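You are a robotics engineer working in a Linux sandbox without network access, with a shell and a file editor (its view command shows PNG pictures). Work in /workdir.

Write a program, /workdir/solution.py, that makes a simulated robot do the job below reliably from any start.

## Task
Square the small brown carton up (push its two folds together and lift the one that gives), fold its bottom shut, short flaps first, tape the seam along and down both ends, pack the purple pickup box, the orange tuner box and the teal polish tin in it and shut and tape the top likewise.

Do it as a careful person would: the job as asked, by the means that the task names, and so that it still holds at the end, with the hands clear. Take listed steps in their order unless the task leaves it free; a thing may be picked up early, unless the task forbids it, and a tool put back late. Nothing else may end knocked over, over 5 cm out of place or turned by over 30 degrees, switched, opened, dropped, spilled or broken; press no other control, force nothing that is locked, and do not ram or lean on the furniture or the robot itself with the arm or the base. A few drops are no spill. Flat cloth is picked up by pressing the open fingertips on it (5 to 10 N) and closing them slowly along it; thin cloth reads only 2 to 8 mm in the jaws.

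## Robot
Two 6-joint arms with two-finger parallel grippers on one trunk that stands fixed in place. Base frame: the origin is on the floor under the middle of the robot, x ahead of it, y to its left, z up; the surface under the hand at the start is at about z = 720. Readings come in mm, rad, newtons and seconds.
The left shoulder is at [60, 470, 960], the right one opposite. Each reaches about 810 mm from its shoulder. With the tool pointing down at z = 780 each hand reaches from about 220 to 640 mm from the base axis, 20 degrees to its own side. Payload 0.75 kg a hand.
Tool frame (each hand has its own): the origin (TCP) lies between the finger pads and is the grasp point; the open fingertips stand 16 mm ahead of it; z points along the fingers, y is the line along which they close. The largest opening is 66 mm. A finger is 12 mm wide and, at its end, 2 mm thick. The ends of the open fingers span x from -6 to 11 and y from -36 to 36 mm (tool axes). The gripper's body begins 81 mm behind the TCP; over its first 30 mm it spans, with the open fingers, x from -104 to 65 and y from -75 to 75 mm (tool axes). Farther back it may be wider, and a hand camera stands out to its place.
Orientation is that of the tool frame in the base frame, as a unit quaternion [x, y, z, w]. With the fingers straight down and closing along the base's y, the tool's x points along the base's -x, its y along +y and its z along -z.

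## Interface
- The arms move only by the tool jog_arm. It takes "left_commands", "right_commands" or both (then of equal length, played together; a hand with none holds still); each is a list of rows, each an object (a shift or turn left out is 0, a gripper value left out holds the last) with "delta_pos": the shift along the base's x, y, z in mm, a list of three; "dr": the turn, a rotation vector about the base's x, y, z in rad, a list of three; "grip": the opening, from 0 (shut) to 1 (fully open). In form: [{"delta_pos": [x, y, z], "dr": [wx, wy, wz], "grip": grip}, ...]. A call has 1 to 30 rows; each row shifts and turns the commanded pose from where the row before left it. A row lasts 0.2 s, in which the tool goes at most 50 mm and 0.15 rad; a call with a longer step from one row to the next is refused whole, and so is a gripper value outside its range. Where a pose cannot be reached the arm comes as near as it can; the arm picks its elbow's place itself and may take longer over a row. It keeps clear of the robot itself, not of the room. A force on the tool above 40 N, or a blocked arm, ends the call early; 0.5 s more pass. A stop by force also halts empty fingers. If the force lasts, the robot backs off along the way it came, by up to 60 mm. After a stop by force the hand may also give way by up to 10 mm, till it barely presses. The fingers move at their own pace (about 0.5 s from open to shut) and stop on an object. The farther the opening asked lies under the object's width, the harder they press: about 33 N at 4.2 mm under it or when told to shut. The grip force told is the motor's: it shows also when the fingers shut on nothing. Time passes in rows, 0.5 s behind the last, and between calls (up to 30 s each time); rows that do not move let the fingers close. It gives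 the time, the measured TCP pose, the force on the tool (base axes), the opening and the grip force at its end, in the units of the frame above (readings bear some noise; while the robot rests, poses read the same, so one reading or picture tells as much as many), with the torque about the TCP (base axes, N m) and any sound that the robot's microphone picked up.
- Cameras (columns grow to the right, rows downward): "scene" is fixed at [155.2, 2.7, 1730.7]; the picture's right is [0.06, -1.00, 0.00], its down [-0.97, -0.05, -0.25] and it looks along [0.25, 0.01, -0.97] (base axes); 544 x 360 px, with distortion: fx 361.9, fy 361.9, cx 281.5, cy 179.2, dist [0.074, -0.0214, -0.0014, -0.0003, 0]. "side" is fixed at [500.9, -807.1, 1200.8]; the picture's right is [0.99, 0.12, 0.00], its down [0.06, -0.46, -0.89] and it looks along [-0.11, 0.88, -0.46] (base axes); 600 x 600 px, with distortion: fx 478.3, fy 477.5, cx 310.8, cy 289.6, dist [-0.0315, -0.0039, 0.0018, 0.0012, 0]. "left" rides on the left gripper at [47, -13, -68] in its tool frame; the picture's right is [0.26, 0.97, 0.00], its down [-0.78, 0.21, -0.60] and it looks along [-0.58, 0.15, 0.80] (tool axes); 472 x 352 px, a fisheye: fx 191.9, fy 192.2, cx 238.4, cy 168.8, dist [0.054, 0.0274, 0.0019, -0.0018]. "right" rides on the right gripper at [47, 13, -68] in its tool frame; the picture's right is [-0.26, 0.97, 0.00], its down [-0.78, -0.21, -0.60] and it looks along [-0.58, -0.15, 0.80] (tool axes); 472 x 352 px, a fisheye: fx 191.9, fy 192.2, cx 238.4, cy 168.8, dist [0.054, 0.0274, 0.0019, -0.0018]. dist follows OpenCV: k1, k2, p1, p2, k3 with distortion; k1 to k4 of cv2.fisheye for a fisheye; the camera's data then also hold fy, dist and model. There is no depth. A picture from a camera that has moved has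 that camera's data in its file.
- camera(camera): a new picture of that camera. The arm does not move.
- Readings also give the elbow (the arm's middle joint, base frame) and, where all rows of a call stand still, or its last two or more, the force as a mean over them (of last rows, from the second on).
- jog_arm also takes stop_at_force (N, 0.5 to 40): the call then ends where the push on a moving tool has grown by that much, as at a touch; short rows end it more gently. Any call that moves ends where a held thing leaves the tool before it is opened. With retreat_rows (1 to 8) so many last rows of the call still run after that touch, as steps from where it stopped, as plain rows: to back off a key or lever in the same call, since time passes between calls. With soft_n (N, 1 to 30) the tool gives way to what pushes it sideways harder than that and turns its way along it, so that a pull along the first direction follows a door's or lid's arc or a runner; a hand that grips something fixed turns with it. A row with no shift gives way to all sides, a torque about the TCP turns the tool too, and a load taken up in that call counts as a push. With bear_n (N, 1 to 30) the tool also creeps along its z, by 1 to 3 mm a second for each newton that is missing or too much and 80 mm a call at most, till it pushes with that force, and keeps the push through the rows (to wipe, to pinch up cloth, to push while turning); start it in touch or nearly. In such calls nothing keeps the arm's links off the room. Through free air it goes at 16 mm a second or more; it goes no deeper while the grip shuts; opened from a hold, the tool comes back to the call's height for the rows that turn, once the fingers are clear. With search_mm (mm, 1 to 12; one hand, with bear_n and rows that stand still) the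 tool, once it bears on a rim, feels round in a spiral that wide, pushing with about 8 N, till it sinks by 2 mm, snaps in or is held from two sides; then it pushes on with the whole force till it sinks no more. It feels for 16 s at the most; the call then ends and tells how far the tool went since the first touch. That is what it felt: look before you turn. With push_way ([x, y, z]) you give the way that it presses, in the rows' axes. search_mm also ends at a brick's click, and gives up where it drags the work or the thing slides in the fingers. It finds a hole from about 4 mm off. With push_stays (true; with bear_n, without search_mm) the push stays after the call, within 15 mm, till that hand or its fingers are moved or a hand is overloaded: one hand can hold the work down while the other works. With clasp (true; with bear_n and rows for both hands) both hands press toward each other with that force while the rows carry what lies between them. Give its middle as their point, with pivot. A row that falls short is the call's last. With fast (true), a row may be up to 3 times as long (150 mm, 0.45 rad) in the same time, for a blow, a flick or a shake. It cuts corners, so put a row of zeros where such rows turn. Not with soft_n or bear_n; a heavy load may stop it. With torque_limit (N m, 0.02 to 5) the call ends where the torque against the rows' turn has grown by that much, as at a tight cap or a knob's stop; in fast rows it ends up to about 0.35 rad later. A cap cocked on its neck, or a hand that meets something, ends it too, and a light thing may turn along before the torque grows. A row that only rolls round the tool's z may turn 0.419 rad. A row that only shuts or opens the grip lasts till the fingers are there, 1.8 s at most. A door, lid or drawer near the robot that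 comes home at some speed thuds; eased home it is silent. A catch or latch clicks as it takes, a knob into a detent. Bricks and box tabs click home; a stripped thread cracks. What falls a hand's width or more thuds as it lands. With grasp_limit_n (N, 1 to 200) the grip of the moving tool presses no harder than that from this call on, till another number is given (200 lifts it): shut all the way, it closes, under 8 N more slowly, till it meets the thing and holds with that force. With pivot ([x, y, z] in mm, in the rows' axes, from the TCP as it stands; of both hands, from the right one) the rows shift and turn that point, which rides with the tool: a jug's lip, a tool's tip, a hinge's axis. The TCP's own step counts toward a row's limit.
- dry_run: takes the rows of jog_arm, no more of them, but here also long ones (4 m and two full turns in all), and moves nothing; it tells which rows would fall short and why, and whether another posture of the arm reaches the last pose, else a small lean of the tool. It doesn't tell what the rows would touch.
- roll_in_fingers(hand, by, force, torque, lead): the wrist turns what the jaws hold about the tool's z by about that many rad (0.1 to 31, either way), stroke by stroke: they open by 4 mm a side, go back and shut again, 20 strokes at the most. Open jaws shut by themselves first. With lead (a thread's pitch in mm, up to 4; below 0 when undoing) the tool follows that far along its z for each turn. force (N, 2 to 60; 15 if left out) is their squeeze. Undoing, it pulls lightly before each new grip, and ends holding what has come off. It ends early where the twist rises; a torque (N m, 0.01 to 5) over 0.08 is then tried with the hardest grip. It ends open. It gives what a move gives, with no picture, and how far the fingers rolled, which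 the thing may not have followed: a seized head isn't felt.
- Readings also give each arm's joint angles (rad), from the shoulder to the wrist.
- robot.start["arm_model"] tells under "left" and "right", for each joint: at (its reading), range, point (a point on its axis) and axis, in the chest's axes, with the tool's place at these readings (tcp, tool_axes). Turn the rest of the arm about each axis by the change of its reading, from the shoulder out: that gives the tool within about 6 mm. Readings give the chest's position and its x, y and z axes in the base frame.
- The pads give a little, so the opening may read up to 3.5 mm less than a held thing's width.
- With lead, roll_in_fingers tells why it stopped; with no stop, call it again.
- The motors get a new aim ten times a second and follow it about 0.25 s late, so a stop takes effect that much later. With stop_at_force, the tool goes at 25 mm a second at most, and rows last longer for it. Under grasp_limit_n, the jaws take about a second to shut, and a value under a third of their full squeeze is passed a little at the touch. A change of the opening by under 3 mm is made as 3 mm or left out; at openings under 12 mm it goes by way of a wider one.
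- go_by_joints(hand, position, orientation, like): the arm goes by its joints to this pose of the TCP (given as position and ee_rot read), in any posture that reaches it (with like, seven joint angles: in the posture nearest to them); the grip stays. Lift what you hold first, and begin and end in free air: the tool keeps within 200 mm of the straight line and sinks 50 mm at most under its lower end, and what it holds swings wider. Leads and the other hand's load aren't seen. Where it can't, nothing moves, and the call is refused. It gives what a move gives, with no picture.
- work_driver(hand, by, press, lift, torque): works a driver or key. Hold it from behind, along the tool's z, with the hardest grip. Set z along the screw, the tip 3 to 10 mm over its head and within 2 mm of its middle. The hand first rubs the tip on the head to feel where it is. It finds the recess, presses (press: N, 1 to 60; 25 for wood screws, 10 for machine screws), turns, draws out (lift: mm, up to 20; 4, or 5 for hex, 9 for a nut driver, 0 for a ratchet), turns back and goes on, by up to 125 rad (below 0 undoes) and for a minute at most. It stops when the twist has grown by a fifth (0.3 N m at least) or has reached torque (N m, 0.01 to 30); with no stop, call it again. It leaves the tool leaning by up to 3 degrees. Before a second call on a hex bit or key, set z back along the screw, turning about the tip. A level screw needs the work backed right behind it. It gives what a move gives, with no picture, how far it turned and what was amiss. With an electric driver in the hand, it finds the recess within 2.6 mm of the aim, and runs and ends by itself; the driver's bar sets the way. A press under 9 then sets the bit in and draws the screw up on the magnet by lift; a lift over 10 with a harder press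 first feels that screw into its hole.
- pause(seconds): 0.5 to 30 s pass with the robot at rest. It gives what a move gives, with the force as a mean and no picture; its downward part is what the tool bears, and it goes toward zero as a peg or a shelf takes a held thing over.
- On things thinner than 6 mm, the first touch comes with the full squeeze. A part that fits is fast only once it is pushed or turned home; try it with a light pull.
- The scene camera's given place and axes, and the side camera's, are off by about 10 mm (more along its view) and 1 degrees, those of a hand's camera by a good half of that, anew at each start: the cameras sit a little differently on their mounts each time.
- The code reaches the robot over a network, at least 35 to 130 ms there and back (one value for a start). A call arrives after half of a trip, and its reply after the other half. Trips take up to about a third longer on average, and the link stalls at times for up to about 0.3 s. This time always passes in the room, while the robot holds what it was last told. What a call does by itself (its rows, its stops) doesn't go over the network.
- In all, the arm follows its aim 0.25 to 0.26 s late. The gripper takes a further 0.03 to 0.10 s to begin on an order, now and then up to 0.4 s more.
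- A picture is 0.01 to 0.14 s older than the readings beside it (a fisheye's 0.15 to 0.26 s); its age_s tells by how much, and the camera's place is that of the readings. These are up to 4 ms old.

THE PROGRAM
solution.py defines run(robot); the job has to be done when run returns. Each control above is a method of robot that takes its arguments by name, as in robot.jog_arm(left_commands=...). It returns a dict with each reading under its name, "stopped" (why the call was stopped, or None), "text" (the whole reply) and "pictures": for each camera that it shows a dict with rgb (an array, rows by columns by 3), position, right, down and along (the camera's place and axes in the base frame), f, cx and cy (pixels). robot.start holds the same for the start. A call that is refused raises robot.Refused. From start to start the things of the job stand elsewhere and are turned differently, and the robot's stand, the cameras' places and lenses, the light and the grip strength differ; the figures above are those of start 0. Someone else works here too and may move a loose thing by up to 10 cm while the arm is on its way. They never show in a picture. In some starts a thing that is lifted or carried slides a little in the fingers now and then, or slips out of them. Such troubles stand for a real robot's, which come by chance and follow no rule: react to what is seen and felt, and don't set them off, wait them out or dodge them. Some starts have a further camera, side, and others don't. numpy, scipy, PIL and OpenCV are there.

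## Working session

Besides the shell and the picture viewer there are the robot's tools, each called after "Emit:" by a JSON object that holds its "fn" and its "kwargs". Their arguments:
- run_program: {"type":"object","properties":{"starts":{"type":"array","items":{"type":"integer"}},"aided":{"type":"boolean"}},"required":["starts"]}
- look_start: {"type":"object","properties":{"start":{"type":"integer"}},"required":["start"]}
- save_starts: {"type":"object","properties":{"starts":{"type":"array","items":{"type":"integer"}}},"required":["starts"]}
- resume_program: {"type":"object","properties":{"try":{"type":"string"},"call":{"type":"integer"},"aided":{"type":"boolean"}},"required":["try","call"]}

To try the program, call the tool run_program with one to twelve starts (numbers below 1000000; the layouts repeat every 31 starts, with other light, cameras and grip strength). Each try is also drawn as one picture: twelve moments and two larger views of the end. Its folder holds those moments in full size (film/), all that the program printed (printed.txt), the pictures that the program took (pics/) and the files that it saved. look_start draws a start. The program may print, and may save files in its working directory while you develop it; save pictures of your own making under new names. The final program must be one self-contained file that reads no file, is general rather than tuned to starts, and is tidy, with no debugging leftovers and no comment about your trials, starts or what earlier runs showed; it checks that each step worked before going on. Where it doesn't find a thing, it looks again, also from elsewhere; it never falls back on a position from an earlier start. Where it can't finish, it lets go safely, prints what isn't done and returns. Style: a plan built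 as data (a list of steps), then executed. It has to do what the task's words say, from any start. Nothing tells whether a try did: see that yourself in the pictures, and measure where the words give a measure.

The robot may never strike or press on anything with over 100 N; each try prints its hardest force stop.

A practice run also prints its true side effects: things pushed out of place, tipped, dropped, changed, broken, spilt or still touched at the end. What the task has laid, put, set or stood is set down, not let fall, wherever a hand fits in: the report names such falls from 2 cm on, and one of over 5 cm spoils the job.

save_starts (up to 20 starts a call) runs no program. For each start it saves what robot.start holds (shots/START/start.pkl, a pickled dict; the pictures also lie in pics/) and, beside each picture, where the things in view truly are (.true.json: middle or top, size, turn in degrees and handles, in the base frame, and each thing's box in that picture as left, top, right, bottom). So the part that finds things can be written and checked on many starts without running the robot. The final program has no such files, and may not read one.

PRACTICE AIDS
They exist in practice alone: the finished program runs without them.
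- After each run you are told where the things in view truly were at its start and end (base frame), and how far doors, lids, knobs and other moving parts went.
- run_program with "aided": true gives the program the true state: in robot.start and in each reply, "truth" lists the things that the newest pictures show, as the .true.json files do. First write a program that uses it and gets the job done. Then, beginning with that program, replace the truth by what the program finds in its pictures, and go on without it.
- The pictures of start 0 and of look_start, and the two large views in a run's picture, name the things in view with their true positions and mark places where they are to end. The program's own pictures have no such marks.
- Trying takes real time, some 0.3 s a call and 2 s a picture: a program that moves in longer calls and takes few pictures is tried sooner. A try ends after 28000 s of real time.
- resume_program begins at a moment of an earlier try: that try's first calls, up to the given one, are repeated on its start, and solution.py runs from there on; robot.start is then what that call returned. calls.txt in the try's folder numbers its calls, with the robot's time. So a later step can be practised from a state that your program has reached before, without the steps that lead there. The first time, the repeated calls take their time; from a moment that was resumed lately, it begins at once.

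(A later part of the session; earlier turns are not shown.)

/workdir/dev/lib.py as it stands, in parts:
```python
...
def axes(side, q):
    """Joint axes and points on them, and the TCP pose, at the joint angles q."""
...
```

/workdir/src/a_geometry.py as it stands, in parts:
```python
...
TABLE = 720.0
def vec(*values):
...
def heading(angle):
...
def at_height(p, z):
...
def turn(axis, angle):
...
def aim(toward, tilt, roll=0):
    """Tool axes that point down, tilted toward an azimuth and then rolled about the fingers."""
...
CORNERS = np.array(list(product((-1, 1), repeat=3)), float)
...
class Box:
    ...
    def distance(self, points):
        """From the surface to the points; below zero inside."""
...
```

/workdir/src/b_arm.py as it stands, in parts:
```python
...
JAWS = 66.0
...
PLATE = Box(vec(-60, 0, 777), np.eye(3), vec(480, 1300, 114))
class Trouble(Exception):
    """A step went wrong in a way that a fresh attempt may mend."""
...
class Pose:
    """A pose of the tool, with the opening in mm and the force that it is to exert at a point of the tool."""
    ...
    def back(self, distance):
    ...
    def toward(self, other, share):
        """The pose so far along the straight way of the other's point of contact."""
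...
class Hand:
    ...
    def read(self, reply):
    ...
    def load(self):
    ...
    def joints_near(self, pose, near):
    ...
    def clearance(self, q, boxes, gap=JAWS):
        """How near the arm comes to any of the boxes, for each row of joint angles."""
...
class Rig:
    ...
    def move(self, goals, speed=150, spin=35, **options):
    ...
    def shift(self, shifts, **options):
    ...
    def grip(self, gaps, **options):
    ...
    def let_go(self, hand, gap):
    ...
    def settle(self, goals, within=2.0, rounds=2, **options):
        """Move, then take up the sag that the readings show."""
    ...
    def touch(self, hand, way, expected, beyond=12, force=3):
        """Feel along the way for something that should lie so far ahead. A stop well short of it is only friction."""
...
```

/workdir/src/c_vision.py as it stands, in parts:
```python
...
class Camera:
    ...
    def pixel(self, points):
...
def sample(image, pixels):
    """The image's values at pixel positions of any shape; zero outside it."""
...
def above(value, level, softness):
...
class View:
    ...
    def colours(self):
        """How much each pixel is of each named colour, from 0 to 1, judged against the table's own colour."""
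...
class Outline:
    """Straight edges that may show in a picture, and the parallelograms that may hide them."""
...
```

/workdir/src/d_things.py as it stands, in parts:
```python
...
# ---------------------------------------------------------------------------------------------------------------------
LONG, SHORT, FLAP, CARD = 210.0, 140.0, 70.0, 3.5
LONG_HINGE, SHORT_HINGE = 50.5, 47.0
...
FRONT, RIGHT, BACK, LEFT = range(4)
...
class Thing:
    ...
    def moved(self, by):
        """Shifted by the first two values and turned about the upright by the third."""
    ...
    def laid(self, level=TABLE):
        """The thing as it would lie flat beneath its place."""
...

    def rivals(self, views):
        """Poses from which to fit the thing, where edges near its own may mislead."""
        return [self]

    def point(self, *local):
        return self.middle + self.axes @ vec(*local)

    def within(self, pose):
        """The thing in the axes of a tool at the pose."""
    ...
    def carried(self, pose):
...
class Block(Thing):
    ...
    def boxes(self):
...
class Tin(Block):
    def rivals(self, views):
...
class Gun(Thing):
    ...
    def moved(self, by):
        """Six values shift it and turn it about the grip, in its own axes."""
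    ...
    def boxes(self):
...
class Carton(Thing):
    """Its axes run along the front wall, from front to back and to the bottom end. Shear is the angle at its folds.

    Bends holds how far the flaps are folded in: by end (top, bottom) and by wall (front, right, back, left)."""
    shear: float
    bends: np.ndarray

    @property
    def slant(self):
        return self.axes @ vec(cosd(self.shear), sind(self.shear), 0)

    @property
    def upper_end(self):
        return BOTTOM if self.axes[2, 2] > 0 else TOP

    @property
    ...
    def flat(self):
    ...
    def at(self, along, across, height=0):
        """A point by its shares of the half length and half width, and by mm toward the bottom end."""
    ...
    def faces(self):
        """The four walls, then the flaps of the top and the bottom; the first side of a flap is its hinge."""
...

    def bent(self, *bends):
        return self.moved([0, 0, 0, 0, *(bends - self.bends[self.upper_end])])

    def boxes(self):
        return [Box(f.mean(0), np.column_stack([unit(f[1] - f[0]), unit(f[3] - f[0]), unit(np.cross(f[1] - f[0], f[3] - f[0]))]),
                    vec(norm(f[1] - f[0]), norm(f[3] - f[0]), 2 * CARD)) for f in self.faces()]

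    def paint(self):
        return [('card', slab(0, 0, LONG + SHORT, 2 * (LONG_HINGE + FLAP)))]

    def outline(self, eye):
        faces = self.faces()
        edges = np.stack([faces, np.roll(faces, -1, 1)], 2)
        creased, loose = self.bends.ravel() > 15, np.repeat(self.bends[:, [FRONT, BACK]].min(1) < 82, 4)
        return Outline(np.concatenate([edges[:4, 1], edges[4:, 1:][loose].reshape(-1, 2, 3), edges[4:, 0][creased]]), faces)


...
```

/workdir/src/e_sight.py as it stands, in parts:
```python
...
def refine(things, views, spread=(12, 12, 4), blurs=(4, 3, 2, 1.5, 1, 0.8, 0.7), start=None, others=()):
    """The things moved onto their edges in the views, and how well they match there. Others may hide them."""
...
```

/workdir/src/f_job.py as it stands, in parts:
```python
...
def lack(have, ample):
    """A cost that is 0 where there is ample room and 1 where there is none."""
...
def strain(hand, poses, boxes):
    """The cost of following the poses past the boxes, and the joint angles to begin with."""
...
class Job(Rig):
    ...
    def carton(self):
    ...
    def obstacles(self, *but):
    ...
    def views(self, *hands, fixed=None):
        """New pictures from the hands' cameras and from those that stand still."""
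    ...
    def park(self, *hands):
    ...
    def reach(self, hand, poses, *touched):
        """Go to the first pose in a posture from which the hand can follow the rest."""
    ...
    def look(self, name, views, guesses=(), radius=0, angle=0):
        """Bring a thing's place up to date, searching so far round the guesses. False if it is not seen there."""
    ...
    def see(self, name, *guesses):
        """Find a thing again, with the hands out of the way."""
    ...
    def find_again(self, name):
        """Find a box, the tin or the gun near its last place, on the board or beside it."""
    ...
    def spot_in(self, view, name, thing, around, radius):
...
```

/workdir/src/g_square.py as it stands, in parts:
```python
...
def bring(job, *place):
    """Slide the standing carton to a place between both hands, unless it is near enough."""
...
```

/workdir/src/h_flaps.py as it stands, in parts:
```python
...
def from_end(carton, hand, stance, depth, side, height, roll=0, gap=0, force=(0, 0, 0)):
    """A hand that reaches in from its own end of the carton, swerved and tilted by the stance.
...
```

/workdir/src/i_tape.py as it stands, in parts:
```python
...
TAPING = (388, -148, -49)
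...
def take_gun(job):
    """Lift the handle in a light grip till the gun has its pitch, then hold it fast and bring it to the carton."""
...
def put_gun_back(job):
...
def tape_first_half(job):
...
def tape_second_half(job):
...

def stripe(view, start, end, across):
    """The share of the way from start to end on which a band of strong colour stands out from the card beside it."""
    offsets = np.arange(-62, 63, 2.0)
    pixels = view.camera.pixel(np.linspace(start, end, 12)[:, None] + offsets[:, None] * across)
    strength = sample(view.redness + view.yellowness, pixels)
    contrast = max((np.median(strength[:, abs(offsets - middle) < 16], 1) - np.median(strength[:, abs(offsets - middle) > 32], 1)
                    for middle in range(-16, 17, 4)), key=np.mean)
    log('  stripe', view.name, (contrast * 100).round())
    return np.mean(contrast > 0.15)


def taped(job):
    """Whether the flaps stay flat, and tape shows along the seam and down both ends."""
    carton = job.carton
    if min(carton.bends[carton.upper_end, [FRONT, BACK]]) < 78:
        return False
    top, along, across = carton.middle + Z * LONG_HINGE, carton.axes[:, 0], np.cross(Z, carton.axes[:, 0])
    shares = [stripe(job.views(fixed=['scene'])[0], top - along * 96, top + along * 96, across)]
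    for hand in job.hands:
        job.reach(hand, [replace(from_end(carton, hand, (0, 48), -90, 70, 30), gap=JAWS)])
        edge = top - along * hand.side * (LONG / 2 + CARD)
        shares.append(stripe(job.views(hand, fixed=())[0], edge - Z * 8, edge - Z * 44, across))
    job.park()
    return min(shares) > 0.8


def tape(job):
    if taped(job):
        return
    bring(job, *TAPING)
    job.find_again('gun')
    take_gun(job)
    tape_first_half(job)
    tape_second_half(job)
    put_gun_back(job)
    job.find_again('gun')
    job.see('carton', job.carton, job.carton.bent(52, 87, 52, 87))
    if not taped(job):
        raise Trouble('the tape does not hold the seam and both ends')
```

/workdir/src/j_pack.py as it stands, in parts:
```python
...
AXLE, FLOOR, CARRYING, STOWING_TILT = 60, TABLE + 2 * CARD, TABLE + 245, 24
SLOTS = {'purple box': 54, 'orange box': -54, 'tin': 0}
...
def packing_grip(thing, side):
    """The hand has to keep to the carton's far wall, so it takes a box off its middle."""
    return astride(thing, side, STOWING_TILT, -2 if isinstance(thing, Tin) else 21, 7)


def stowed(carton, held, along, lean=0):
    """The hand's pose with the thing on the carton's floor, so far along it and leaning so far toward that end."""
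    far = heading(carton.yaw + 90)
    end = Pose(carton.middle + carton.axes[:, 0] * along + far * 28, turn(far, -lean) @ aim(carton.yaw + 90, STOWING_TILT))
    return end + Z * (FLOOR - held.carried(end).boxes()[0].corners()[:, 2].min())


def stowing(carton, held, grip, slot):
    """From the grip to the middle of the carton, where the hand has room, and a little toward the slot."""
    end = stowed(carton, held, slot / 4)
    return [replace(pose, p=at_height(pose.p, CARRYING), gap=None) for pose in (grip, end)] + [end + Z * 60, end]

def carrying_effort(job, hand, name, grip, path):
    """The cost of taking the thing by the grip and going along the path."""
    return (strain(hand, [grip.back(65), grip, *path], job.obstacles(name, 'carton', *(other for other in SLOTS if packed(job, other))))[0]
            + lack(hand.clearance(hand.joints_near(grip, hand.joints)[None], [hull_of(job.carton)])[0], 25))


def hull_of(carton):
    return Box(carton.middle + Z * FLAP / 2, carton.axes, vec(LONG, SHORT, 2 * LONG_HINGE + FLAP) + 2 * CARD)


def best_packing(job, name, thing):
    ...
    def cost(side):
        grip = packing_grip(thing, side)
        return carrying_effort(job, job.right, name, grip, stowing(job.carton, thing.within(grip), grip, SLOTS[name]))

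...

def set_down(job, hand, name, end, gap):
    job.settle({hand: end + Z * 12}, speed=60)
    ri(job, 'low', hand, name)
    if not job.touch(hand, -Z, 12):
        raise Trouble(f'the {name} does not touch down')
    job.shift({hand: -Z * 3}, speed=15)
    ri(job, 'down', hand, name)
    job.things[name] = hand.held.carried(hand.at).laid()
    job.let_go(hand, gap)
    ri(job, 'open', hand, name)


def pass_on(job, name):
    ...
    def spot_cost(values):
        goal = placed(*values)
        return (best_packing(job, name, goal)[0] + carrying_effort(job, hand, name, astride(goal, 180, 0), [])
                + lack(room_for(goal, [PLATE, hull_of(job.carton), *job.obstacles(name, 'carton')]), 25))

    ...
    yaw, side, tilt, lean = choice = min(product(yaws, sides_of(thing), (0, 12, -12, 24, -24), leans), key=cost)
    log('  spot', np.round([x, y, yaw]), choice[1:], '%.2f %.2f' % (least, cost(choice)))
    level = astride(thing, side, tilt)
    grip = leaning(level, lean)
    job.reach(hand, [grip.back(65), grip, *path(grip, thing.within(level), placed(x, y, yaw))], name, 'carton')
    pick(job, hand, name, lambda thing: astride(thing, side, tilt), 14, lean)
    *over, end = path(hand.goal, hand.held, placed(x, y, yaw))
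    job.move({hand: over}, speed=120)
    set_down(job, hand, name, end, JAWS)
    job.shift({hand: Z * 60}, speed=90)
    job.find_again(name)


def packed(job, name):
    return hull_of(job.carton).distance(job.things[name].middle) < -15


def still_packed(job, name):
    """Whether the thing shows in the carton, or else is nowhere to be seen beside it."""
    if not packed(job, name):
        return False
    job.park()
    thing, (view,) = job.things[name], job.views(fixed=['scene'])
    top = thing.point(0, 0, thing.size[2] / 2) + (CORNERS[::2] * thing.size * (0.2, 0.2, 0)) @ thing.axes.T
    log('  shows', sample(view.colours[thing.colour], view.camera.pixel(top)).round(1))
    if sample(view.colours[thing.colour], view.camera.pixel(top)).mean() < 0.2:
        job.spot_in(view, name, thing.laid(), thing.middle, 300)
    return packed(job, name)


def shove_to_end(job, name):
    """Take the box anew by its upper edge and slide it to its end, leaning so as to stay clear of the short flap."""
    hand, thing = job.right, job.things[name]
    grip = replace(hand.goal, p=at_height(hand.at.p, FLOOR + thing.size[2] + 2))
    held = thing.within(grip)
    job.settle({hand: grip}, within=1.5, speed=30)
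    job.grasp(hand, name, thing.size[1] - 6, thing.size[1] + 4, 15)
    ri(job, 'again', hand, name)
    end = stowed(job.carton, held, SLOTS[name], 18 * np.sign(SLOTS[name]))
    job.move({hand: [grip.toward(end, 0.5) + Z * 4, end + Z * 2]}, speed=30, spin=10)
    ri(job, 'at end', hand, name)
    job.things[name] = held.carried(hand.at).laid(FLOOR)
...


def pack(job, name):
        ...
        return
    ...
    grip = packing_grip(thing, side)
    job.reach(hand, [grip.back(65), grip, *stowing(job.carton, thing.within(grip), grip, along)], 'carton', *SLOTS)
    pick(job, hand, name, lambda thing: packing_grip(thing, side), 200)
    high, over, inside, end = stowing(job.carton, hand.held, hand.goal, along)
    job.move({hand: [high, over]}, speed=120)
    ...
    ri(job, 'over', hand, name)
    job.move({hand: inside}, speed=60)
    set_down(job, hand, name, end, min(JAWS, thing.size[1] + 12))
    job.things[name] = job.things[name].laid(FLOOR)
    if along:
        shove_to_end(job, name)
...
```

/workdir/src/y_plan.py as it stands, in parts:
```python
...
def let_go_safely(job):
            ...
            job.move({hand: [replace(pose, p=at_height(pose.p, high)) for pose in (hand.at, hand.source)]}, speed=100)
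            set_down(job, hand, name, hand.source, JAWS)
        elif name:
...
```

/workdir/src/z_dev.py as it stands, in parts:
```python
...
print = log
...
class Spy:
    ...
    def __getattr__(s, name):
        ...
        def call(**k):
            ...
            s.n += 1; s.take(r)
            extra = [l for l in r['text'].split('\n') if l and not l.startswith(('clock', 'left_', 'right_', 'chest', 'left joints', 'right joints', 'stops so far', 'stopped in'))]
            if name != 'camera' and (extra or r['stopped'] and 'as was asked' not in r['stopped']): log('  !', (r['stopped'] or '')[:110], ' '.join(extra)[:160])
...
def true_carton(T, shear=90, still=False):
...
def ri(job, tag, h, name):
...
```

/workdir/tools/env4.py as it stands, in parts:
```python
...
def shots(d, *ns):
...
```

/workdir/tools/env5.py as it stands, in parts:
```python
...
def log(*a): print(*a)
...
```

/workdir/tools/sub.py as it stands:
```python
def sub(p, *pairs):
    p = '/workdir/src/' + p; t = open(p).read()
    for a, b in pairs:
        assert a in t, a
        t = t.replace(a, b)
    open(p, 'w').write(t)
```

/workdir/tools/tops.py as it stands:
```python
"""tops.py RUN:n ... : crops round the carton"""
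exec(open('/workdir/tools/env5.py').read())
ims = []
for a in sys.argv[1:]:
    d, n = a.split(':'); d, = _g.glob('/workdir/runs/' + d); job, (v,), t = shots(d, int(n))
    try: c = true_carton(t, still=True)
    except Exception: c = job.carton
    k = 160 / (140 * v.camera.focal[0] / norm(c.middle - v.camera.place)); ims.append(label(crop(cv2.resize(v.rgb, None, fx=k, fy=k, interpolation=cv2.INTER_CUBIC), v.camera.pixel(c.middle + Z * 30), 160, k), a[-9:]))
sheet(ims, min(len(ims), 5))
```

View /workdir/view/m.png

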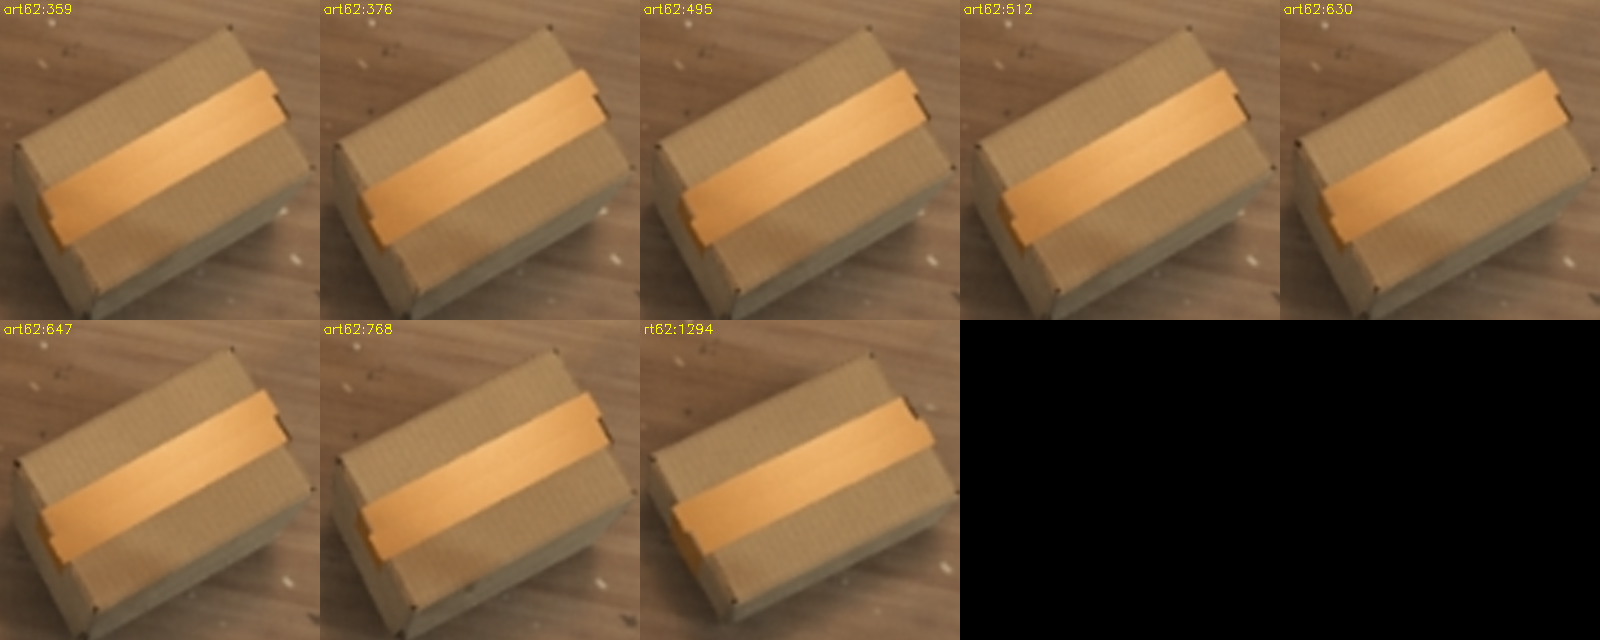

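```bash
cd /workdir; grep -H -E "left the tool|thud" runs/0[78]*/log.txt | cut -c1-210 | sed 's/stopped in //; s/; the commanded.*//; s/runs.//; s/.log.txt//' | awk -F: '{k=$1; c[k]++; if (c[k]<=2) print}' | cut -c1-170; grep -c " ready R" runs/0[78]*/log.txt | awk -F: '{s+=$2} END {print "carries", s}'
```

```text
076_start32:346  ! heard: thud
076_start40:216  ! row 1 (left hand): the held thing left the tool
078_start36:226  ! row 2 (left hand): the held thing left the tool
078_start48:299  ! row 2 (left hand): the held thing left the tool
079_start34:401  ! row 15 (right hand): the held thing left the tool
079_start34:401 tape the bottom: row 15 (right hand): the held thing left the tool
079_start35:212  ! row 1 (left hand): the held thing left the tool
079_start43:364  ! row 8 (right hand): the held thing left the tool
079_start43:364 tape the bottom: row 8 (right hand): the held thing left the tool
080_start41:467  ! row 1 (left hand): the held thing left the tool
080_start41:718  ! row 3 (left hand): the held thing left the tool
080_start43:574  ! row 5 (right hand): the held thing left the tool
080_start43:574 pack the tin: row 5 (right hand): the held thing left the tool
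082_start35:230  ! row 1 (left hand): the held thing left the tool
082_start37:360  ! heard: thud
082_start39:755  ! row 3 (left hand): the held thing left the tool
082_start44:769  ! row 1 (left hand): the held thing left the tool
082_start45:437  ! row 1 (left hand): the held thing left the tool
082_start45:486  ! row 5 (right hand): the held thing left the tool
082_start46:225  ! row 1 (left hand): the held thing left the tool
082_start49:583  ! row 5 (right hand): the held thing left the tool
082_start49:583 pack the purple box: row 5 (right hand): the held thing left the tool
083_start50:449  ! row 1 (left hand): the held thing left the tool
083_start51:721  ! row 2 (left hand): the held thing left the tool
083_start54:504  ! row 30 (right hand): the held thing left the tool
083_start54:504 letting go: row 30 (right hand): the held thing left the tool
083_start55:247  ! row 4 (left hand): the held thing left the tool
083_start56:436  ! row 14 (right hand): the held thing left the tool
083_start56:436 tape the bottom: row 14 (right hand): the held thing left the tool
083_start57:207  ! row 1 (left hand): the held thing left the tool
083_start59:238  ! row 4 (left hand): the held thing left the tool
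083_start59:696  ! row 3 (left hand): the held thing left the tool
083_start62:1121  ! row 3 (left hand): the held thing left the tool
083_start66:228  ! row 4 (left hand): the held thing left the tool
083_start66:768  ! row 2 (left hand): the held thing left the tool
carries 64
```

```bash
cd /workdir; for s in 079_start34 079_start43 082_start45 082_start49 083_start54 083_start56; do echo "# $s"; grep -E -B2 -A6 "right hand\): the held thing left" runs/$s/log.txt | grep -E "left the tool|R\[|look gun|TROUBLE" | grep -v "^[0-9]* [a-z]* the" | cut -c1-150 | head -5; python3 - <<EOF
import pickle, glob
last=None
for f in sorted(glob.glob('/workdir/runs/$s/s*.pkl')):
    t=pickle.load(open(f,'rb'))[1]['red tape gun']; k=(t['centre'],t['yaw'],t['tilt'])
    if t['foot_top_z'][0]<725 and (last is None or abs(k[0][0]-last[0][0])+abs(k[0][1]-last[0][1])>60 or abs(k[2]-last[2])>20): print(f[-15:],k); last=k
EOF
done
```

```text
# 079_start34
394  look gun m0.63 n331 err [-1 -1 1]
400 grasped 0 1 R[-381 -164 -145] L90 t57 y0 in [-1 4 -3] [0 -41 -2] e[-1 1 3] f[-1 1 0] o22 C[380 -144] d-48 [90 0]
401  ! stopped in row 15 (right hand): the held thing left the tool; the commanded pose is now the measured one 
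401 TROUBLE [('tape', 1969), ('take_gun', 1839), ('settle', 372), ('move', 358)] 
s0003_scene.pkl ([358.0, -559.0, 749.0], 21.0, 0)
# 079_start43
356  look gun m0.63 n374 err [-3 1 0]
363 grasped -4 -1 R[-355 -212 -145] L90 t57 y0 in [5 3 -4] [-1 -41 3] e[1 -3 4] f[-1 2 0] o22 C[383 -145] d-47 [50 48]
364  ! stopped in row 8 (right hand): the held thing left the tool; the commanded pose is now the measured one 
364 TROUBLE [('tape', 1969), ('take_gun', 1839), ('settle', 372), ('move', 358)] 
391 TROUBLE [('tape', 1968), ('find_again', 1311), ('find', 1306)] 
s0003_scene.pkl ([353.0, -460.0, 749.0], -18.0, 0)
# 082_start45
486  ! stopped in row 5 (right hand): the held thing left the tool; the commanded pose is now the measured one 
486 TROUBLE [('pack', 2311), ('move', 359), ('send', 354)] 
630  ! stopped in row 8 (right hand): the held thing left the tool; the commanded pose is now the measured one 
630 TROUBLE [('pack', 2311), ('move', 359), ('send', 354)] [(523, 'purple pickup box'), (581, 'orange tuner box')]
s0003_scene.pkl ([412.0, -523.0, 749.0], 15.0, 0)
# 082_start49
583  ! stopped in row 5 (right hand): the held thing left the tool; the commanded pose is now the measured one 
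583 TROUBLE [('pack', 2311), ('move', 359), ('send', 354)] 
983 grasped 1 1/30 R[-412 -66 -76] L90 t57 y0 in [0 3 -1] [0 -41 -1] e[0 1 1] f[-2 2 0] o22 C[389 -142] d-52 
986 raised R[-410 -66 -89] L10 t20 y-25 in [4 2 1] [1 1 -1] e[0 0 0] f[-3 5 -4] o22 C[389 -142] d-52 
989  ! stopped in row 14 (right hand): the held thing left the tool; the commanded pose is now the measured one heard: thud
s0003_scene.pkl ([447.0, -504.0, 749.0], -7.0, 0)
s0991_scene.pkl ([579.0, -452.0, 747.0], 137.0, 176)
# 083_start54
494 TROUBLE [('tape', 2144), ('tape_second_half', 2107), ('shift', 356), ('move', 353)] 
504  ! stopped in row 30 (right hand): the held thing left the tool; the commanded pose is now the measured one heard: thud
504 letting go: stopped in row 30 (right hand): the held thing left the tool; the commanded pose is now the measured one
s0003_scene.pkl ([372.0, -564.0, 749.0], 21.0, 0)
s0509_scene.pkl ([586.0, -576.0, 748.0], 150.0, 178)
# 083_start56
430 grasped 0 1/30 R[-444 -128 -145] L90 t57 y0 in [6 0 1] [-1 -41 0] e[1 0 -1] f[-2 2 -1] o22 C[383 -145] d-48 [90 0]
433 raised R[-443 -126 -158] L13 t21 y-30 in [5 3 4] [0 0 0] e[-1 0 -1] f[-1 0 -5] o22 C[383 -145] d-48 
436  ! stopped in row 14 (right hand): the held thing left the tool; the commanded pose is now the measured one heard: thud
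436 TROUBLE [('tape', 2142), ('take_gun', 1951), ('move', 353), ('send', 348)] 
s0003_scene.pkl ([446.0, -543.0, 749.0], -12.0, 0)
s0438_scene.pkl ([648.0, -532.0, 748.0], -176.0, 176)
```

```bash
cd /workdir; cp -r src bak_src_083; cat > /tmp/e.py <<'EOF'
exec(open('/workdir/tools/sub.py').read())
sub('j_pack.py',
('''-2 if isinstance(thing, Tin) else 21, 7)''', '''-2 if isinstance(thing, Tin) else 21, min(9, thing.size[2] - 35))'''),
('''def stowed(carton, held, along, lean=0):
    """The hand's pose with the thing on the carton's floor, so far along it and leaning so far toward that end."""
    far = heading(carton.yaw + 90)
    end = Pose(carton.middle + carton.axes[:, 0] * along + far * 28, turn(far, -lean) @ aim(carton.yaw + 90, STOWING_TILT))
    return end + Z * (FLOOR - held.carried(end).boxes()[0].corners()[:, 2].min())


def stowing(carton, held, grip, slot):
    """From the grip to the middle of the carton, where the hand has room, and a little toward the slot."""
    end = stowed(carton, held, slot / 4)
''', '''def stowed(carton, along, height, lean=0):
    """The hand's pose in the carton, so far along it, so high above the table and leaning so far toward that end."""
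    far = heading(carton.yaw + 90)
    return Pose(at_height(carton.middle + carton.axes[:, 0] * along + far * 28, TABLE + height),
                turn(far, -lean) @ aim(carton.yaw + 90, STOWING_TILT))


def stowing(carton, grip, slot):
    """From the grip to as deep in the carton as the hand fits: in its middle, but a little toward the slot."""
    end = stowed(carton, slot / 4, 51)
'''),
('''    return (strain(hand, [grip.back(65), grip, *path], job.obstacles(name, 'carton', *(other for other in SLOTS if packed(job, other))))[0]
            + lack(hand.clearance(hand.joints_near(grip, hand.joints)[None], [hull_of(job.carton)])[0], 25))


def hull_of(carton):
    return Box(carton.middle + Z * FLAP / 2, carton.axes, vec(LONG, SHORT, 2 * LONG_HINGE + FLAP) + 2 * CARD)
''', '''    near = np.array([hand.joints_near(grip.back(distance), hand.joints) for distance in (0, 32, 65)])
    inside = [other for other in SLOTS if packed(job, other)]
    return (strain(hand, [grip.back(65), grip, *path], job.obstacles(name, 'carton', *inside))[0]
            + 3 * lack(hand.clearance(near, [job.carton.hull()]).min(), 30))
'''),
('stowing(job.carton, thing.within(grip), grip, SLOTS[name])', 'stowing(job.carton, grip, SLOTS[name])'),
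('''def set_down(job, hand, name, end, gap):
    job.settle({hand: end + Z * 12}, speed=60)
    ri(job, 'low', hand, name)
    if not job.touch(hand, -Z, 12):
        raise Trouble(f'the {name} does not touch down')
    job.shift({hand: -Z * 3}, speed=15)
    ri(job, 'down', hand, name)
    job.things[name] = hand.held.carried(hand.at).laid()
    job.let_go(hand, gap)
''', '''def set_down(job, hand, name, end):
    job.settle({hand: end + Z * 12}, speed=60)
    ri(job, 'low', hand, name)
    job.touch(hand, -Z, 12)
    job.shift({hand: -Z * 3}, speed=15)
    ri(job, 'down', hand, name)
    job.things[name] = hand.held.carried(hand.at).laid()
    job.let_go(hand, JAWS)
'''),
('[PLATE, hull_of(job.carton), *job', '[PLATE, job.carton.hull(), *job'),
('set_down(job, hand, name, end, JAWS)', 'set_down(job, hand, name, end)'),
('''    return hull_of(job.carton).distance(job.things[name].middle) < -15''', '''    return job.carton.hull().distance(job.things[name].middle) < -15'''),
('''    thing, (view,) = job.things[name], job.views(fixed=['scene'])
    top = thing.point(0, 0, thing.size[2] / 2) + (CORNERS[::2] * thing.size * (0.2, 0.2, 0)) @ thing.axes.T
    log('  shows', sample(view.colours[thing.colour], view.camera.pixel(top)).round(1))
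    if sample(view.colours[thing.colour], view.camera.pixel(top)).mean() < 0.2:
        job.spot_in(view, name, thing.laid(), thing.middle, 300)
''', '''    views = job.views(fixed=['scene'])
    if not job.look(name, views):
        job.spot_in(views, name, job.things[name].laid(), job.carton.middle, 300)
'''),
('''    end = stowed(job.carton, held, SLOTS[name], 18 * np.sign(SLOTS[name]))
    job.move({hand: [grip.toward(end, 0.5) + Z * 4, end + Z * 2]}, speed=30, spin=10)
''', '''    end = stowed(job.carton, SLOTS[name], 65, 17 * np.sign(SLOTS[name]))
    job.move({hand: [grip + Z * 10, end]}, speed=30, spin=10)
'''),
('''*stowing(job.carton, thing.within(grip), grip, along)]''', '''*stowing(job.carton, grip, along)]'''),
('''    high, over, inside, end = stowing(job.carton, hand.held, hand.goal, along)''', '''    high, over, inside, end = stowing(job.carton, hand.goal, along)'''),
('''    job.move({hand: inside}, speed=60)
    set_down(job, hand, name, end, min(JAWS, thing.size[1] + 12))
    job.things[name] = job.things[name].laid(FLOOR)
''', '''    job.settle({hand: inside}, speed=60)
    ri(job, 'inside', hand, name)
    job.touch(hand, -Z, 60, 0, 6)
    ri(job, 'down', hand, name)
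    job.things[name] = hand.held.carried(hand.at).laid(FLOOR)
    job.let_go(hand, min(JAWS, thing.size[1] + 12))
    ri(job, 'open', hand, name)
'''))
sub('y_plan.py', ('set_down(job, hand, name, hand.source, JAWS)', 'set_down(job, hand, name, hand.source)'))
sub('d_things.py',
('''    Bends holds how far the flaps are folded in: by end (top, bottom) and by wall (front, right, back, left)."""
    shear: float
    bends: np.ndarray
''', '''    Bends holds how far the flaps are folded in: by end (top, bottom) and by wall (front, right, back, left)."""
    shear: float
    bends: np.ndarray
    tape: bool = False
'''),
('''    def bent(self, *bends):
        return self.moved([0, 0, 0, 0, *(bends - self.bends[self.upper_end])])
''', '''    def bent(self, *bends):
        return replace(self.moved([0, 0, 0, 0, *(bends - self.bends[self.upper_end])]), tape=False)

    def sealed(self):
        return replace(self.bent(90, 90, 90, 90), tape=True)

    def hull(self):
        corners = (self.faces().reshape(-1, 3) - self.middle) @ self.axes
        return Box(self.point(*(corners.max(0) + corners.min(0)) / 2), self.axes, np.ptp(corners, axis=0) + CARD)
'''),
('''        return Outline(np.concatenate([edges[:4, 1], edges[4:, 1:][loose].reshape(-1, 2, 3), edges[4:, 0][creased]]), faces)
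''', '''        tape = [[self.at(end, side * TAPE / SHORT) + Z * (LONG_HINGE + CARD / 2) for end in (-1, 1)] for side in (-1, 1)]
        return Outline(np.concatenate([edges[:4, 1], edges[4:, 1:][loose].reshape(-1, 2, 3), edges[4:, 0][creased],
                                       np.array(tape)[:2 * self.tape]]), faces)
'''),
('LONG, SHORT, FLAP, CARD = 210.0, 140.0, 70.0, 3.5', 'LONG, SHORT, FLAP, CARD, TAPE = 210.0, 140.0, 70.0, 3.5, 48.0'))
EOF
python3 /tmp/e.py; cat > /tmp/a.py <<'EOF'
exec(open('/workdir/tools/env5.py').read())
import re
for d in sorted(_g.glob('/workdir/runs/083_*')):
    L = open(d + '/log.txt').read()
    ns = [int(m[1]) for m in re.finditer(r'(\d+) +stripe scene', L)][:1] + [389] * d.endswith('60') + [360] * d.endswith('56') + [int(m[1]) - 1 for m in re.finditer(r'(\d+) == (5|13) ', L)]
    for n in ns:
        fs = [k for k in (n, n + 1, n - 1) if _g.glob('%s/s%04d_scene.pkl' % (d, k))]
        if not fs: continue
        job, V, t = shots(d, fs[0]); c = true_carton(t, still=True); c.middle = c.middle + job.shift0; out = []
        for g in (c.sealed(), c.bent(90, 90, 90, 90), c.bent(52, 87, 52, 87)):
            (f,), r = refine([g], V, c.spread); out.append('m%.2f s%.0f' % (r.match, r.score))
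        print(d[-2:], n, c.bends[c.upper_end, ::2], *out, f.bends[c.upper_end, ::2])
EOF
python3 /tmp/a.py
```

```text
50 391 [90.2 90.3] m0.50 s46 m0.48 s29 m0.43 s29 [52.9 52.6]
50 263 [51.4 51.4] m0.38 s12 m0.45 s25 m0.53 s62 [55.7 52. ]
51 369 [90.3 90.3] m0.51 s28 m0.46 s14 m0.44 s19 [57.  52.4]
51 241 [51.4 51.7] m0.39 s8 m0.57 s24 m0.54 s41 [54.3 53.5]
51 758 [51.9 51.7] m0.49 s26 m0.65 s38 m0.63 s61 [53.1 54.8]
54 395 [90.2 90.3] m0.55 s45 m0.54 s30 m0.51 s38 [47.8 42.9]
54 273 [50.5 51.6] m0.32 s-6 m0.42 s15 m0.50 s42 [53.  52.3]
55 406 [90.3 90.3] m0.57 s42 m0.58 s28 m0.58 s47 [44.1 48.1]
55 278 [51.4 51.4] m0.47 s26 m0.51 s28 m0.52 s47 [53.4 53.2]
56 360 [90.2 90.3] m0.56 s45 m0.58 s34 m0.55 s39 [54.3 35.4]
56 240 [51.5 50.9] m0.39 s5 m0.53 s24 m0.56 s49 [51.8 53.8]
57 240 [51.5 51.5] m0.40 s16 m0.54 s28 m0.56 s54 [52.7 55.7]
58 371 [90.3 90.3] m0.64 s52 m0.64 s39 m0.60 s47 [50.3 40.3]
58 242 [51.5 51.6] m0.41 s11 m0.52 s24 m0.58 s54 [53.  52.9]
59 393 [90.3 90.3] m0.62 s47 m0.63 s33 m0.55 s43 [52.5 55.3]
59 269 [51.3 51.3] m0.46 s19 m0.61 s30 m0.63 s56 [53.9 52.6]
59 731 [51.8 51.7] m0.61 s37 m0.71 s37 m0.69 s62 [53.7 53.3]
60 389 [90.2 90.3] m0.51 s51 m0.50 s33 m0.53 s49 [52.7 38.1]
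60 265 [51.3 51.7] m0.28 s-13 m0.39 s13 m0.44 s34 [53.2 54. ]
61 401 [90.2 90.3] m0.62 s50 m0.62 s33 m0.61 s50 [47.9 43.7]
61 272 [51.4 51.6] m0.38 s7 m0.49 s21 m0.51 s39 [53.8 53.5]
62 359 [90.3 90.3] m0.58 s44 m0.53 s27 m0.56 s42 [36.4 51.1]
62 233 [51.6 51.5] m0.39 s10 m0.46 s20 m0.50 s40 [55.3 52.9]
62 1155 [52.  51.8] m0.50 s25 m0.55 s25 m0.58 s47 [53.5 54.7]
66 391 [90.3 90.3] m0.59 s47 m0.59 s32 m0.56 s40 [63.4 49.4]
66 259 [51.4 51.6] m0.46 s20 m0.59 s33 m0.62 s64 [51.8 58. ]
66 804 [52.  51.8] m0.48 s22 m0.65 s35 m0.67 s69 [58.  52.3]
```

```bash
cd /workdir; cat > /tmp/e.py <<'EOF'
exec(open('/workdir/tools/sub.py').read())
sub('d_things.py',
('''    def hull(self):''', '''    def rivals(self, views):
        """Folded long flaps may be taped down or may have sprung up, which looks much alike from above."""
        folded = not self.lying and self.bends[self.upper_end, [FRONT, BACK]].max() > 42
        return [self, self.sealed(), self.bent(52, 87, 52, 87)] if folded else [self]

    def hull(self):'''))
s = open('/workdir/src/i_tape.py').read()
i = s.index('def stripe(')
s = s[:i] + '''def stripe(view, start, end, across):
    """The share of the way from start to end on which a band of strong colour, or of gloss, stands out from the card beside it."""
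    def contrast(middle):
        band, beside = abs(offsets - middle) < 16, abs(offsets - middle) > 32
        colour, tone = (np.median(values[:, band], 1) - np.median(values[:, beside], 1) for values in (strength, brightness))
        return colour + tone.clip(0)

    offsets = np.arange(-62, 63, 2.0)
    pixels = view.camera.pixel(np.linspace(start, end, 12)[:, None] + offsets[:, None] * across)
    strength, brightness = sample(view.redness + view.yellowness, pixels), sample(view.tone, pixels)
    best = max(map(contrast, range(-16, 17, 4)), key=np.mean)
    log('  stripe', view.name, (best * 100).round())
    return np.mean(best > 0.18)


def taped(job):
    """Whether tape shows along the seam and down both ends, and the flaps stay flat."""
    job.park()
    carton = job.carton
    top, along, across = carton.middle + Z * LONG_HINGE, carton.axes[:, 0], np.cross(Z, carton.axes[:, 0])
    if stripe(job.views(fixed=['scene'])[0], top - along * 96, top + along * 96, across) < 0.9:
        return False
    for hand in job.hands:
        job.reach(hand, [replace(from_end(carton, hand, (0, 48), -90, 70, 30), gap=JAWS)])
    views = job.views(*job.hands)
    job.look('carton', views)
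    job.park()
    edges = [top - along * hand.side * (LONG / 2 + CARD) for hand in job.hands]
    shares = [stripe(view, edge - Z * 8, edge - Z * 44, across) for view, edge in zip(views[-2:], edges)]
    return min(shares) > 0.8 and job.carton.bends[carton.upper_end].min() > 78


def tape(job):
    if taped(job):
        return
    bring(job, *TAPING)
    job.find_again('gun')
    take_gun(job)
    tape_first_half(job)
    tape_second_half(job)
    put_gun_back(job)
    job.find_again('gun')
    job.see('carton')
    if not taped(job):
        raise Trouble('the tape does not hold the seam and both ends')
'''
open('/workdir/src/i_tape.py', 'w').write(s)
EOF
python3 /tmp/e.py; cat > /tmp/a.py <<'EOF'
exec(open('/workdir/tools/env5.py').read())
import re
def log(*a): out.append('%d..%d' % (a[2].min(), a[2].max()))
for d in sorted(_g.glob('/workdir/runs/08[23]_*')):
    L = open(d + '/log.txt').read()
    ns = [int(m[1]) for m in re.finditer(r'(\d+) +stripe scene', L)][:1] + [389] * d.endswith('60') + [360] * d.endswith('56') + [int(m[1]) - 1 for m in re.finditer(r'(\d+) == (5|13) ', L)][:1]
    out = []
    for n in ns:
        fs = [k for k in (n, n + 1, n - 1) if _g.glob('%s/s%04d_scene.pkl' % (d, k))]
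        if not fs: continue
        job, V, t = shots(d, fs[0]); c = true_carton(t, still=True); c.middle = c.middle + job.shift0
        top, along, across = c.middle + Z * LONG_HINGE, c.axes[:, 0], np.cross(Z, c.axes[:, 0])
        out.append('| %d b%d' % (n, c.bends[c.upper_end, 0])); stripe(V[0], top - along * 96, top + along * 96, across)
        hs = [k for k in (fs[0] + 3, fs[0] + 6) if _g.glob('%s/s%04d_[lr]*.pkl' % (d, k))]
        if len(hs) == 2 and c.bends[c.upper_end, 0] > 80:
            job, V, t = shots(d, fs[0], *hs)
            for g in (c.sealed(), c.bent(52, 87, 52, 87)):
                (f,), r = refine([g], V, c.spread); out.append('m%.2f s%.0f' % (r.match, r.score))
    print(d[-2:], *out)
EOF
python3 /tmp/a.py
```

```text
35 | 386 b90 78..84 m0.53 s103 m0.42 s49 | 263 b51 -15..54
37 | 364 b90 1..54 m0.51 s89 m0.44 s60 | 265 b51 -6..26
39 | 337 b90 1..56 m0.47 s60 m0.42 s46 | 236 b51 -5..9
40 | 449 b89 41..77 m0.55 s125 m0.42 s53 | 322 b51 12..17
41 | 322 b51 -6..25
42 | 225 b51 -11..11
44 | 353 b90 1..70 m0.51 s92 m0.44 s66 | 248 b51 -23..10
45 | 384 b89 43..62 m0.53 s112 m0.41 s44 | 256 b51 -8..36
46 | 257 b51 1..10
47
49 | 362 b90 51..79 m0.59 s126 m0.47 s77 | 241 b51 17..22
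52 | 380 b90 80..85 m0.59 s122 m0.50 s92 | 259 b51 16..23
50 | 391 b90 40..66 m0.51 s104 m0.44 s74 | 263 b51 4..27
51 | 369 b90 -2..83 m0.53 s86 m0.43 s56 | 241 b51 -6..3
54 | 395 b90 9..63 m0.52 s99 m0.42 s40 | 273 b50 -14..5
55 | 406 b90 47..74 m0.53 s99 m0.44 s55 | 278 b51 -4..5
56 | 360 b90 32..74 | 240 b51 -9..13
57 | 240 b51 -14..24
58 | 371 b90 66..77 m0.60 s134 m0.47 s87 | 242 b51 -9..34
59 | 393 b90 41..74 m0.55 s107 m0.50 s104 | 269 b51 -8..3
60 | 389 b90 73..84 | 265 b51 -11..21
61 | 401 b90 59..67 m0.58 s116 m0.47 s87 | 272 b51 -24..9
62 | 359 b90 42..47 m0.56 s117 m0.43 s53 | 233 b51 -5..9
66 | 391 b90 79..91 m0.53 s100 m0.44 s60 | 259 b51 -18..45
```

```bash
cd /workdir; python3 tools/tops.py 082_start37:364 082_start39:337 082_start44:353 083_start51:369 083_start54:395; grep -h "stripe scene" runs/082_start3[79]/log.txt runs/082_start44/log.txt runs/083_start5[14]/log.txt; awk '$1>=300 && $1<=320' runs/083_start51/log.txt | cut -c1-110
```

```text
364  stripe scene [6 7 6 2 1 2 1 1 2 46 49 50]
337  stripe scene [5 3 6 5 1 1 2 2 2 49 52 56]
459  stripe scene [63 58 57 54 50 50 47 47 50 51 54 58]
929  stripe scene [57 53 51 48 47 46 45 47 48 51 54 59]
353  stripe scene [9 7 0 0 1 0 0 2 2 2 72 67]
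475  stripe scene [77 75 73 77 80 79 78 78 75 74 72 70]
947  stripe scene [68 71 75 77 77 80 78 78 74 73 69 69]
369  stripe scene [72 76 83 79 76 78 74 71 1 -1 60 61]
901  stripe scene [78 77 78 78 75 74 73 69 69 63 60 59]
395  stripe scene [9 10 63 61 59 60 59 59 59 61 61 63]
511  stripe scene [64 66 62 62 60 59 59 60 60 60 62 63]
300  look gun m0.82 n0 roller err [3 5 -1] [0 1 2]
302 (-140 -56 -15) R[-139 -7 -56] L-17 t2 y-1 in [8 -3 -7] [-1 -2 -1] e[1 -1 -1] f[1 -2 -5] o22 C[382 -141] d-
303 (-120 -56 -15 4 0 2) R[-118 0 -57] L-17 t2 y3 in [10 -5 -7] [-3 -3 5] e[3 0 0] f[-7 4 -4] o23 C[382 -141] 
304 (-120 -56 -15 8 0 5) R[-121 -5 -58] L-16 t3 y-1 in [10 -5 -7] [-11 -7 13] e[6 4 4] f[-8 0 -3] o26 C[382 -1
305  ! heard: rip, rip
305 (-120 -4 -15 8 0 9) R[-120 -4 -8] L-16 t4 y-3 in [11 -5 -6] [-12 -8 14] e[11 6 3] f[-7 1 -8] o27 C[382 -14
306 (-120 -4 -14 0 0 2) R[-124 21 -11] L-15 t-4 y3 in [16 -4 -4] [1 4 0] e[0 4 0] f[-3 2 -6] o22 C[382 -141] d
307 (-135 24 -14) R[-139 19 17] L-15 t-4 y3 in [15 -3 -5] [1 4 0] e[-1 4 0] f[2 -3 -5] o22 C[382 -141] d-48 
309  look gun m2.90 n0 roller err [0 2 4] [-1 -1 0]
312 (-85 24 -6 0 0 3) R[-87 3 27] L-7 t0 y1 in [14 -3 -4] [0 4 0] e[-1 2 3] f[1 -3 -6] o22 C[382 -140] d-48 
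313  ! heard: rip
313 (-85 11 -6 0 5 4) R[-90 4 11] L-7 t1 y2 in [14 -2 -4] [2 3 -1] e[-4 1 -1] f[-2 2 6] o22 C[382 -140] d-48 
314 (-60 11 0 1 5 7) R[-55 1 11] L-2 t1 y0 in [14 -2 -4] [0 3 -1] e[3 -3 -1] f[-2 3 0] o22 C[382 -140] d-48 
315 (-12 11 0 1 5 7) R[-9 2 11] L-3 t2 y1 in [14 -2 -4] [1 3 -1] e[0 -2 -1] f[0 3 1] o22 C[382 -140] d-48 
316  ! heard: snap, rip
316 (-12 11 0 0 5 7) R[-14 2 11] L-2 t1 y-1 in [14 -3 -4] [-2 3 -1] e[-3 -1 -1] f[0 3 1] o22 C[382 -140] d-48 
```

View /workdir/view/m.png

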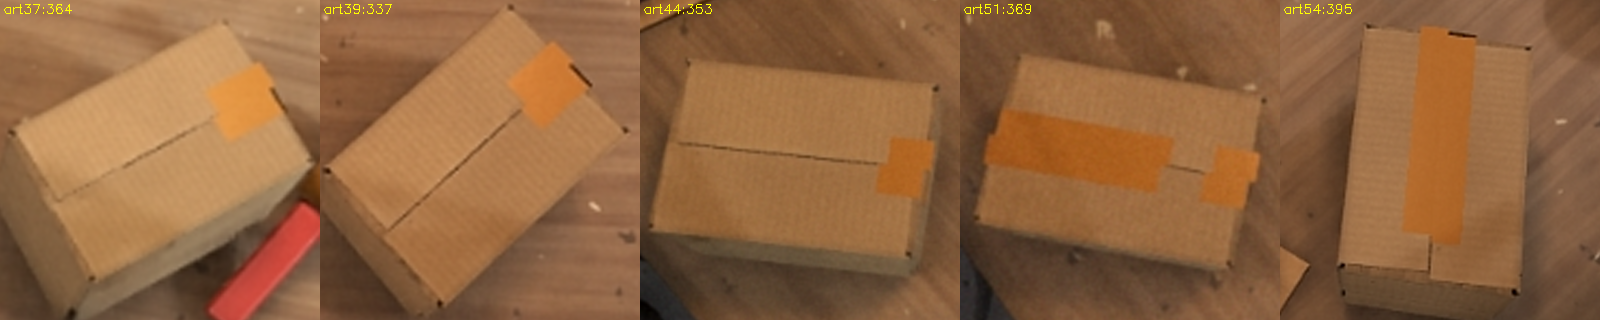

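```bash
cd /workdir; cat > tools/rips.py <<'EOF'
import re, sys, glob, collections
for d in sorted(glob.glob('/workdir/runs/%s' % sys.argv[1])):
    out = []; rip = ''
    for l in open(d + '/log.txt'):
        if 'heard' in l: rip += 'r' * l.count('rip') + 'S' * l.count('snap')
        m = re.match(r'(\d+) \((-?\d+) (-?\d+) (-?\d+)([^)]*)\) R\[(\S+) (\S+) (\S+)\].* f\[(\S+) (\S+) (\S+)\]', l)
        if m:
            a, h, rest = int(m[2]), int(m[3]), m[5].split()
            if (a, h) == (-150, 22): out = [d[-2:] + '@' + m[1]]
            if len(rest) == 3 and (rest[0] != '0' or int(rest[1]) > 1): out.append('%s%s' % (rip or '-', m[11] if h == 11 else ''))
            if (a, h) in ((-135, 24), (144, 8)): out.append('|')
            rip = ''
            if (a, h) == (160, -50): print(*out); out = []
        if 'TROUBLE' in l and out: print(*out, 'TROUBLE'); out = []
EOF
python3 tools/rips.py '083_*'
```

```text
50@313 - - rr | r7 r2 r2 -1 rr3 rr6 -3 r2 | r - - r r - S -
51@291 - - rr | r6 -0 -1 rS1 rrr0 rr2 r1 -1 | - - r r - S - -
51@823 r - rrS | r3 rr0 rr0 -0 rr1 r3 r2 -1 | - r - r rS S - -
54@321 - - rr | r4 r1 rr-1 -2 rr1 -5 -5 --4 | - - - - - TROUBLE
54@438 - - rr | r6 r2 r1 -2 rr4 r6 -4 --4 | - - r r r S - -
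55@328 r - r | r4 r2 rr1 -2 rr0 rr4 r3 -3 | r - - r r - S -
56@285 - - rr | r9 r5 rr5 -4 rr6 rr7 -3 --2 | rS - r - r S - -
58@292 - - rr | r6 r1 r1 -1 rr2 rr4 r2 -2 | r - - r r S - -
59@315 - - rr | r6 r2 rr2 -2 rr2 rr5 -3 r3 | r - - r r S - -
59@779 r - rrS | r4 r2 r0 -0 rr4 rr5 -3 r3 | - r - r rrS S - -
60@315 - - rr | r7 r3 r3 -3 rr4 rr5 r2 -3 | r - - r r S - -
61@321 - - rr | r4 rr-1 -0 -0 rrrr0 rr4 -2 --5 | - r - r r - S -
62@280 - - rr | r7 r2 r2 -3 rr3 rr6 r4 -3 | r - - r r - S -
62@416 - - rr | r6 r1 rr1 -2 rrr3 r6 r3 --5 | r - r - r - S -
62@551 - - rr | r2 r0 rr0 -2 rrr2 rr6 -4 --5 | - - r r - - S -
62@688 - - rr | r1 r1 rr1 -0 rr1 rr6 -5 --5 | - - r - r - S -
62@1217 r - rrS | r4 r0 r0 -1 rr2 rr4 r4 --5 | r - - r rrS - S -
66@312 - - rr | r5 r2 r2 -1 rr3 rr4 -2 r1 | - r - r - S - -
66@872 rrS - rrS | r4 r0 r0 -0 rr2 rr5 r3 -2 | - - r r rS S - -
```

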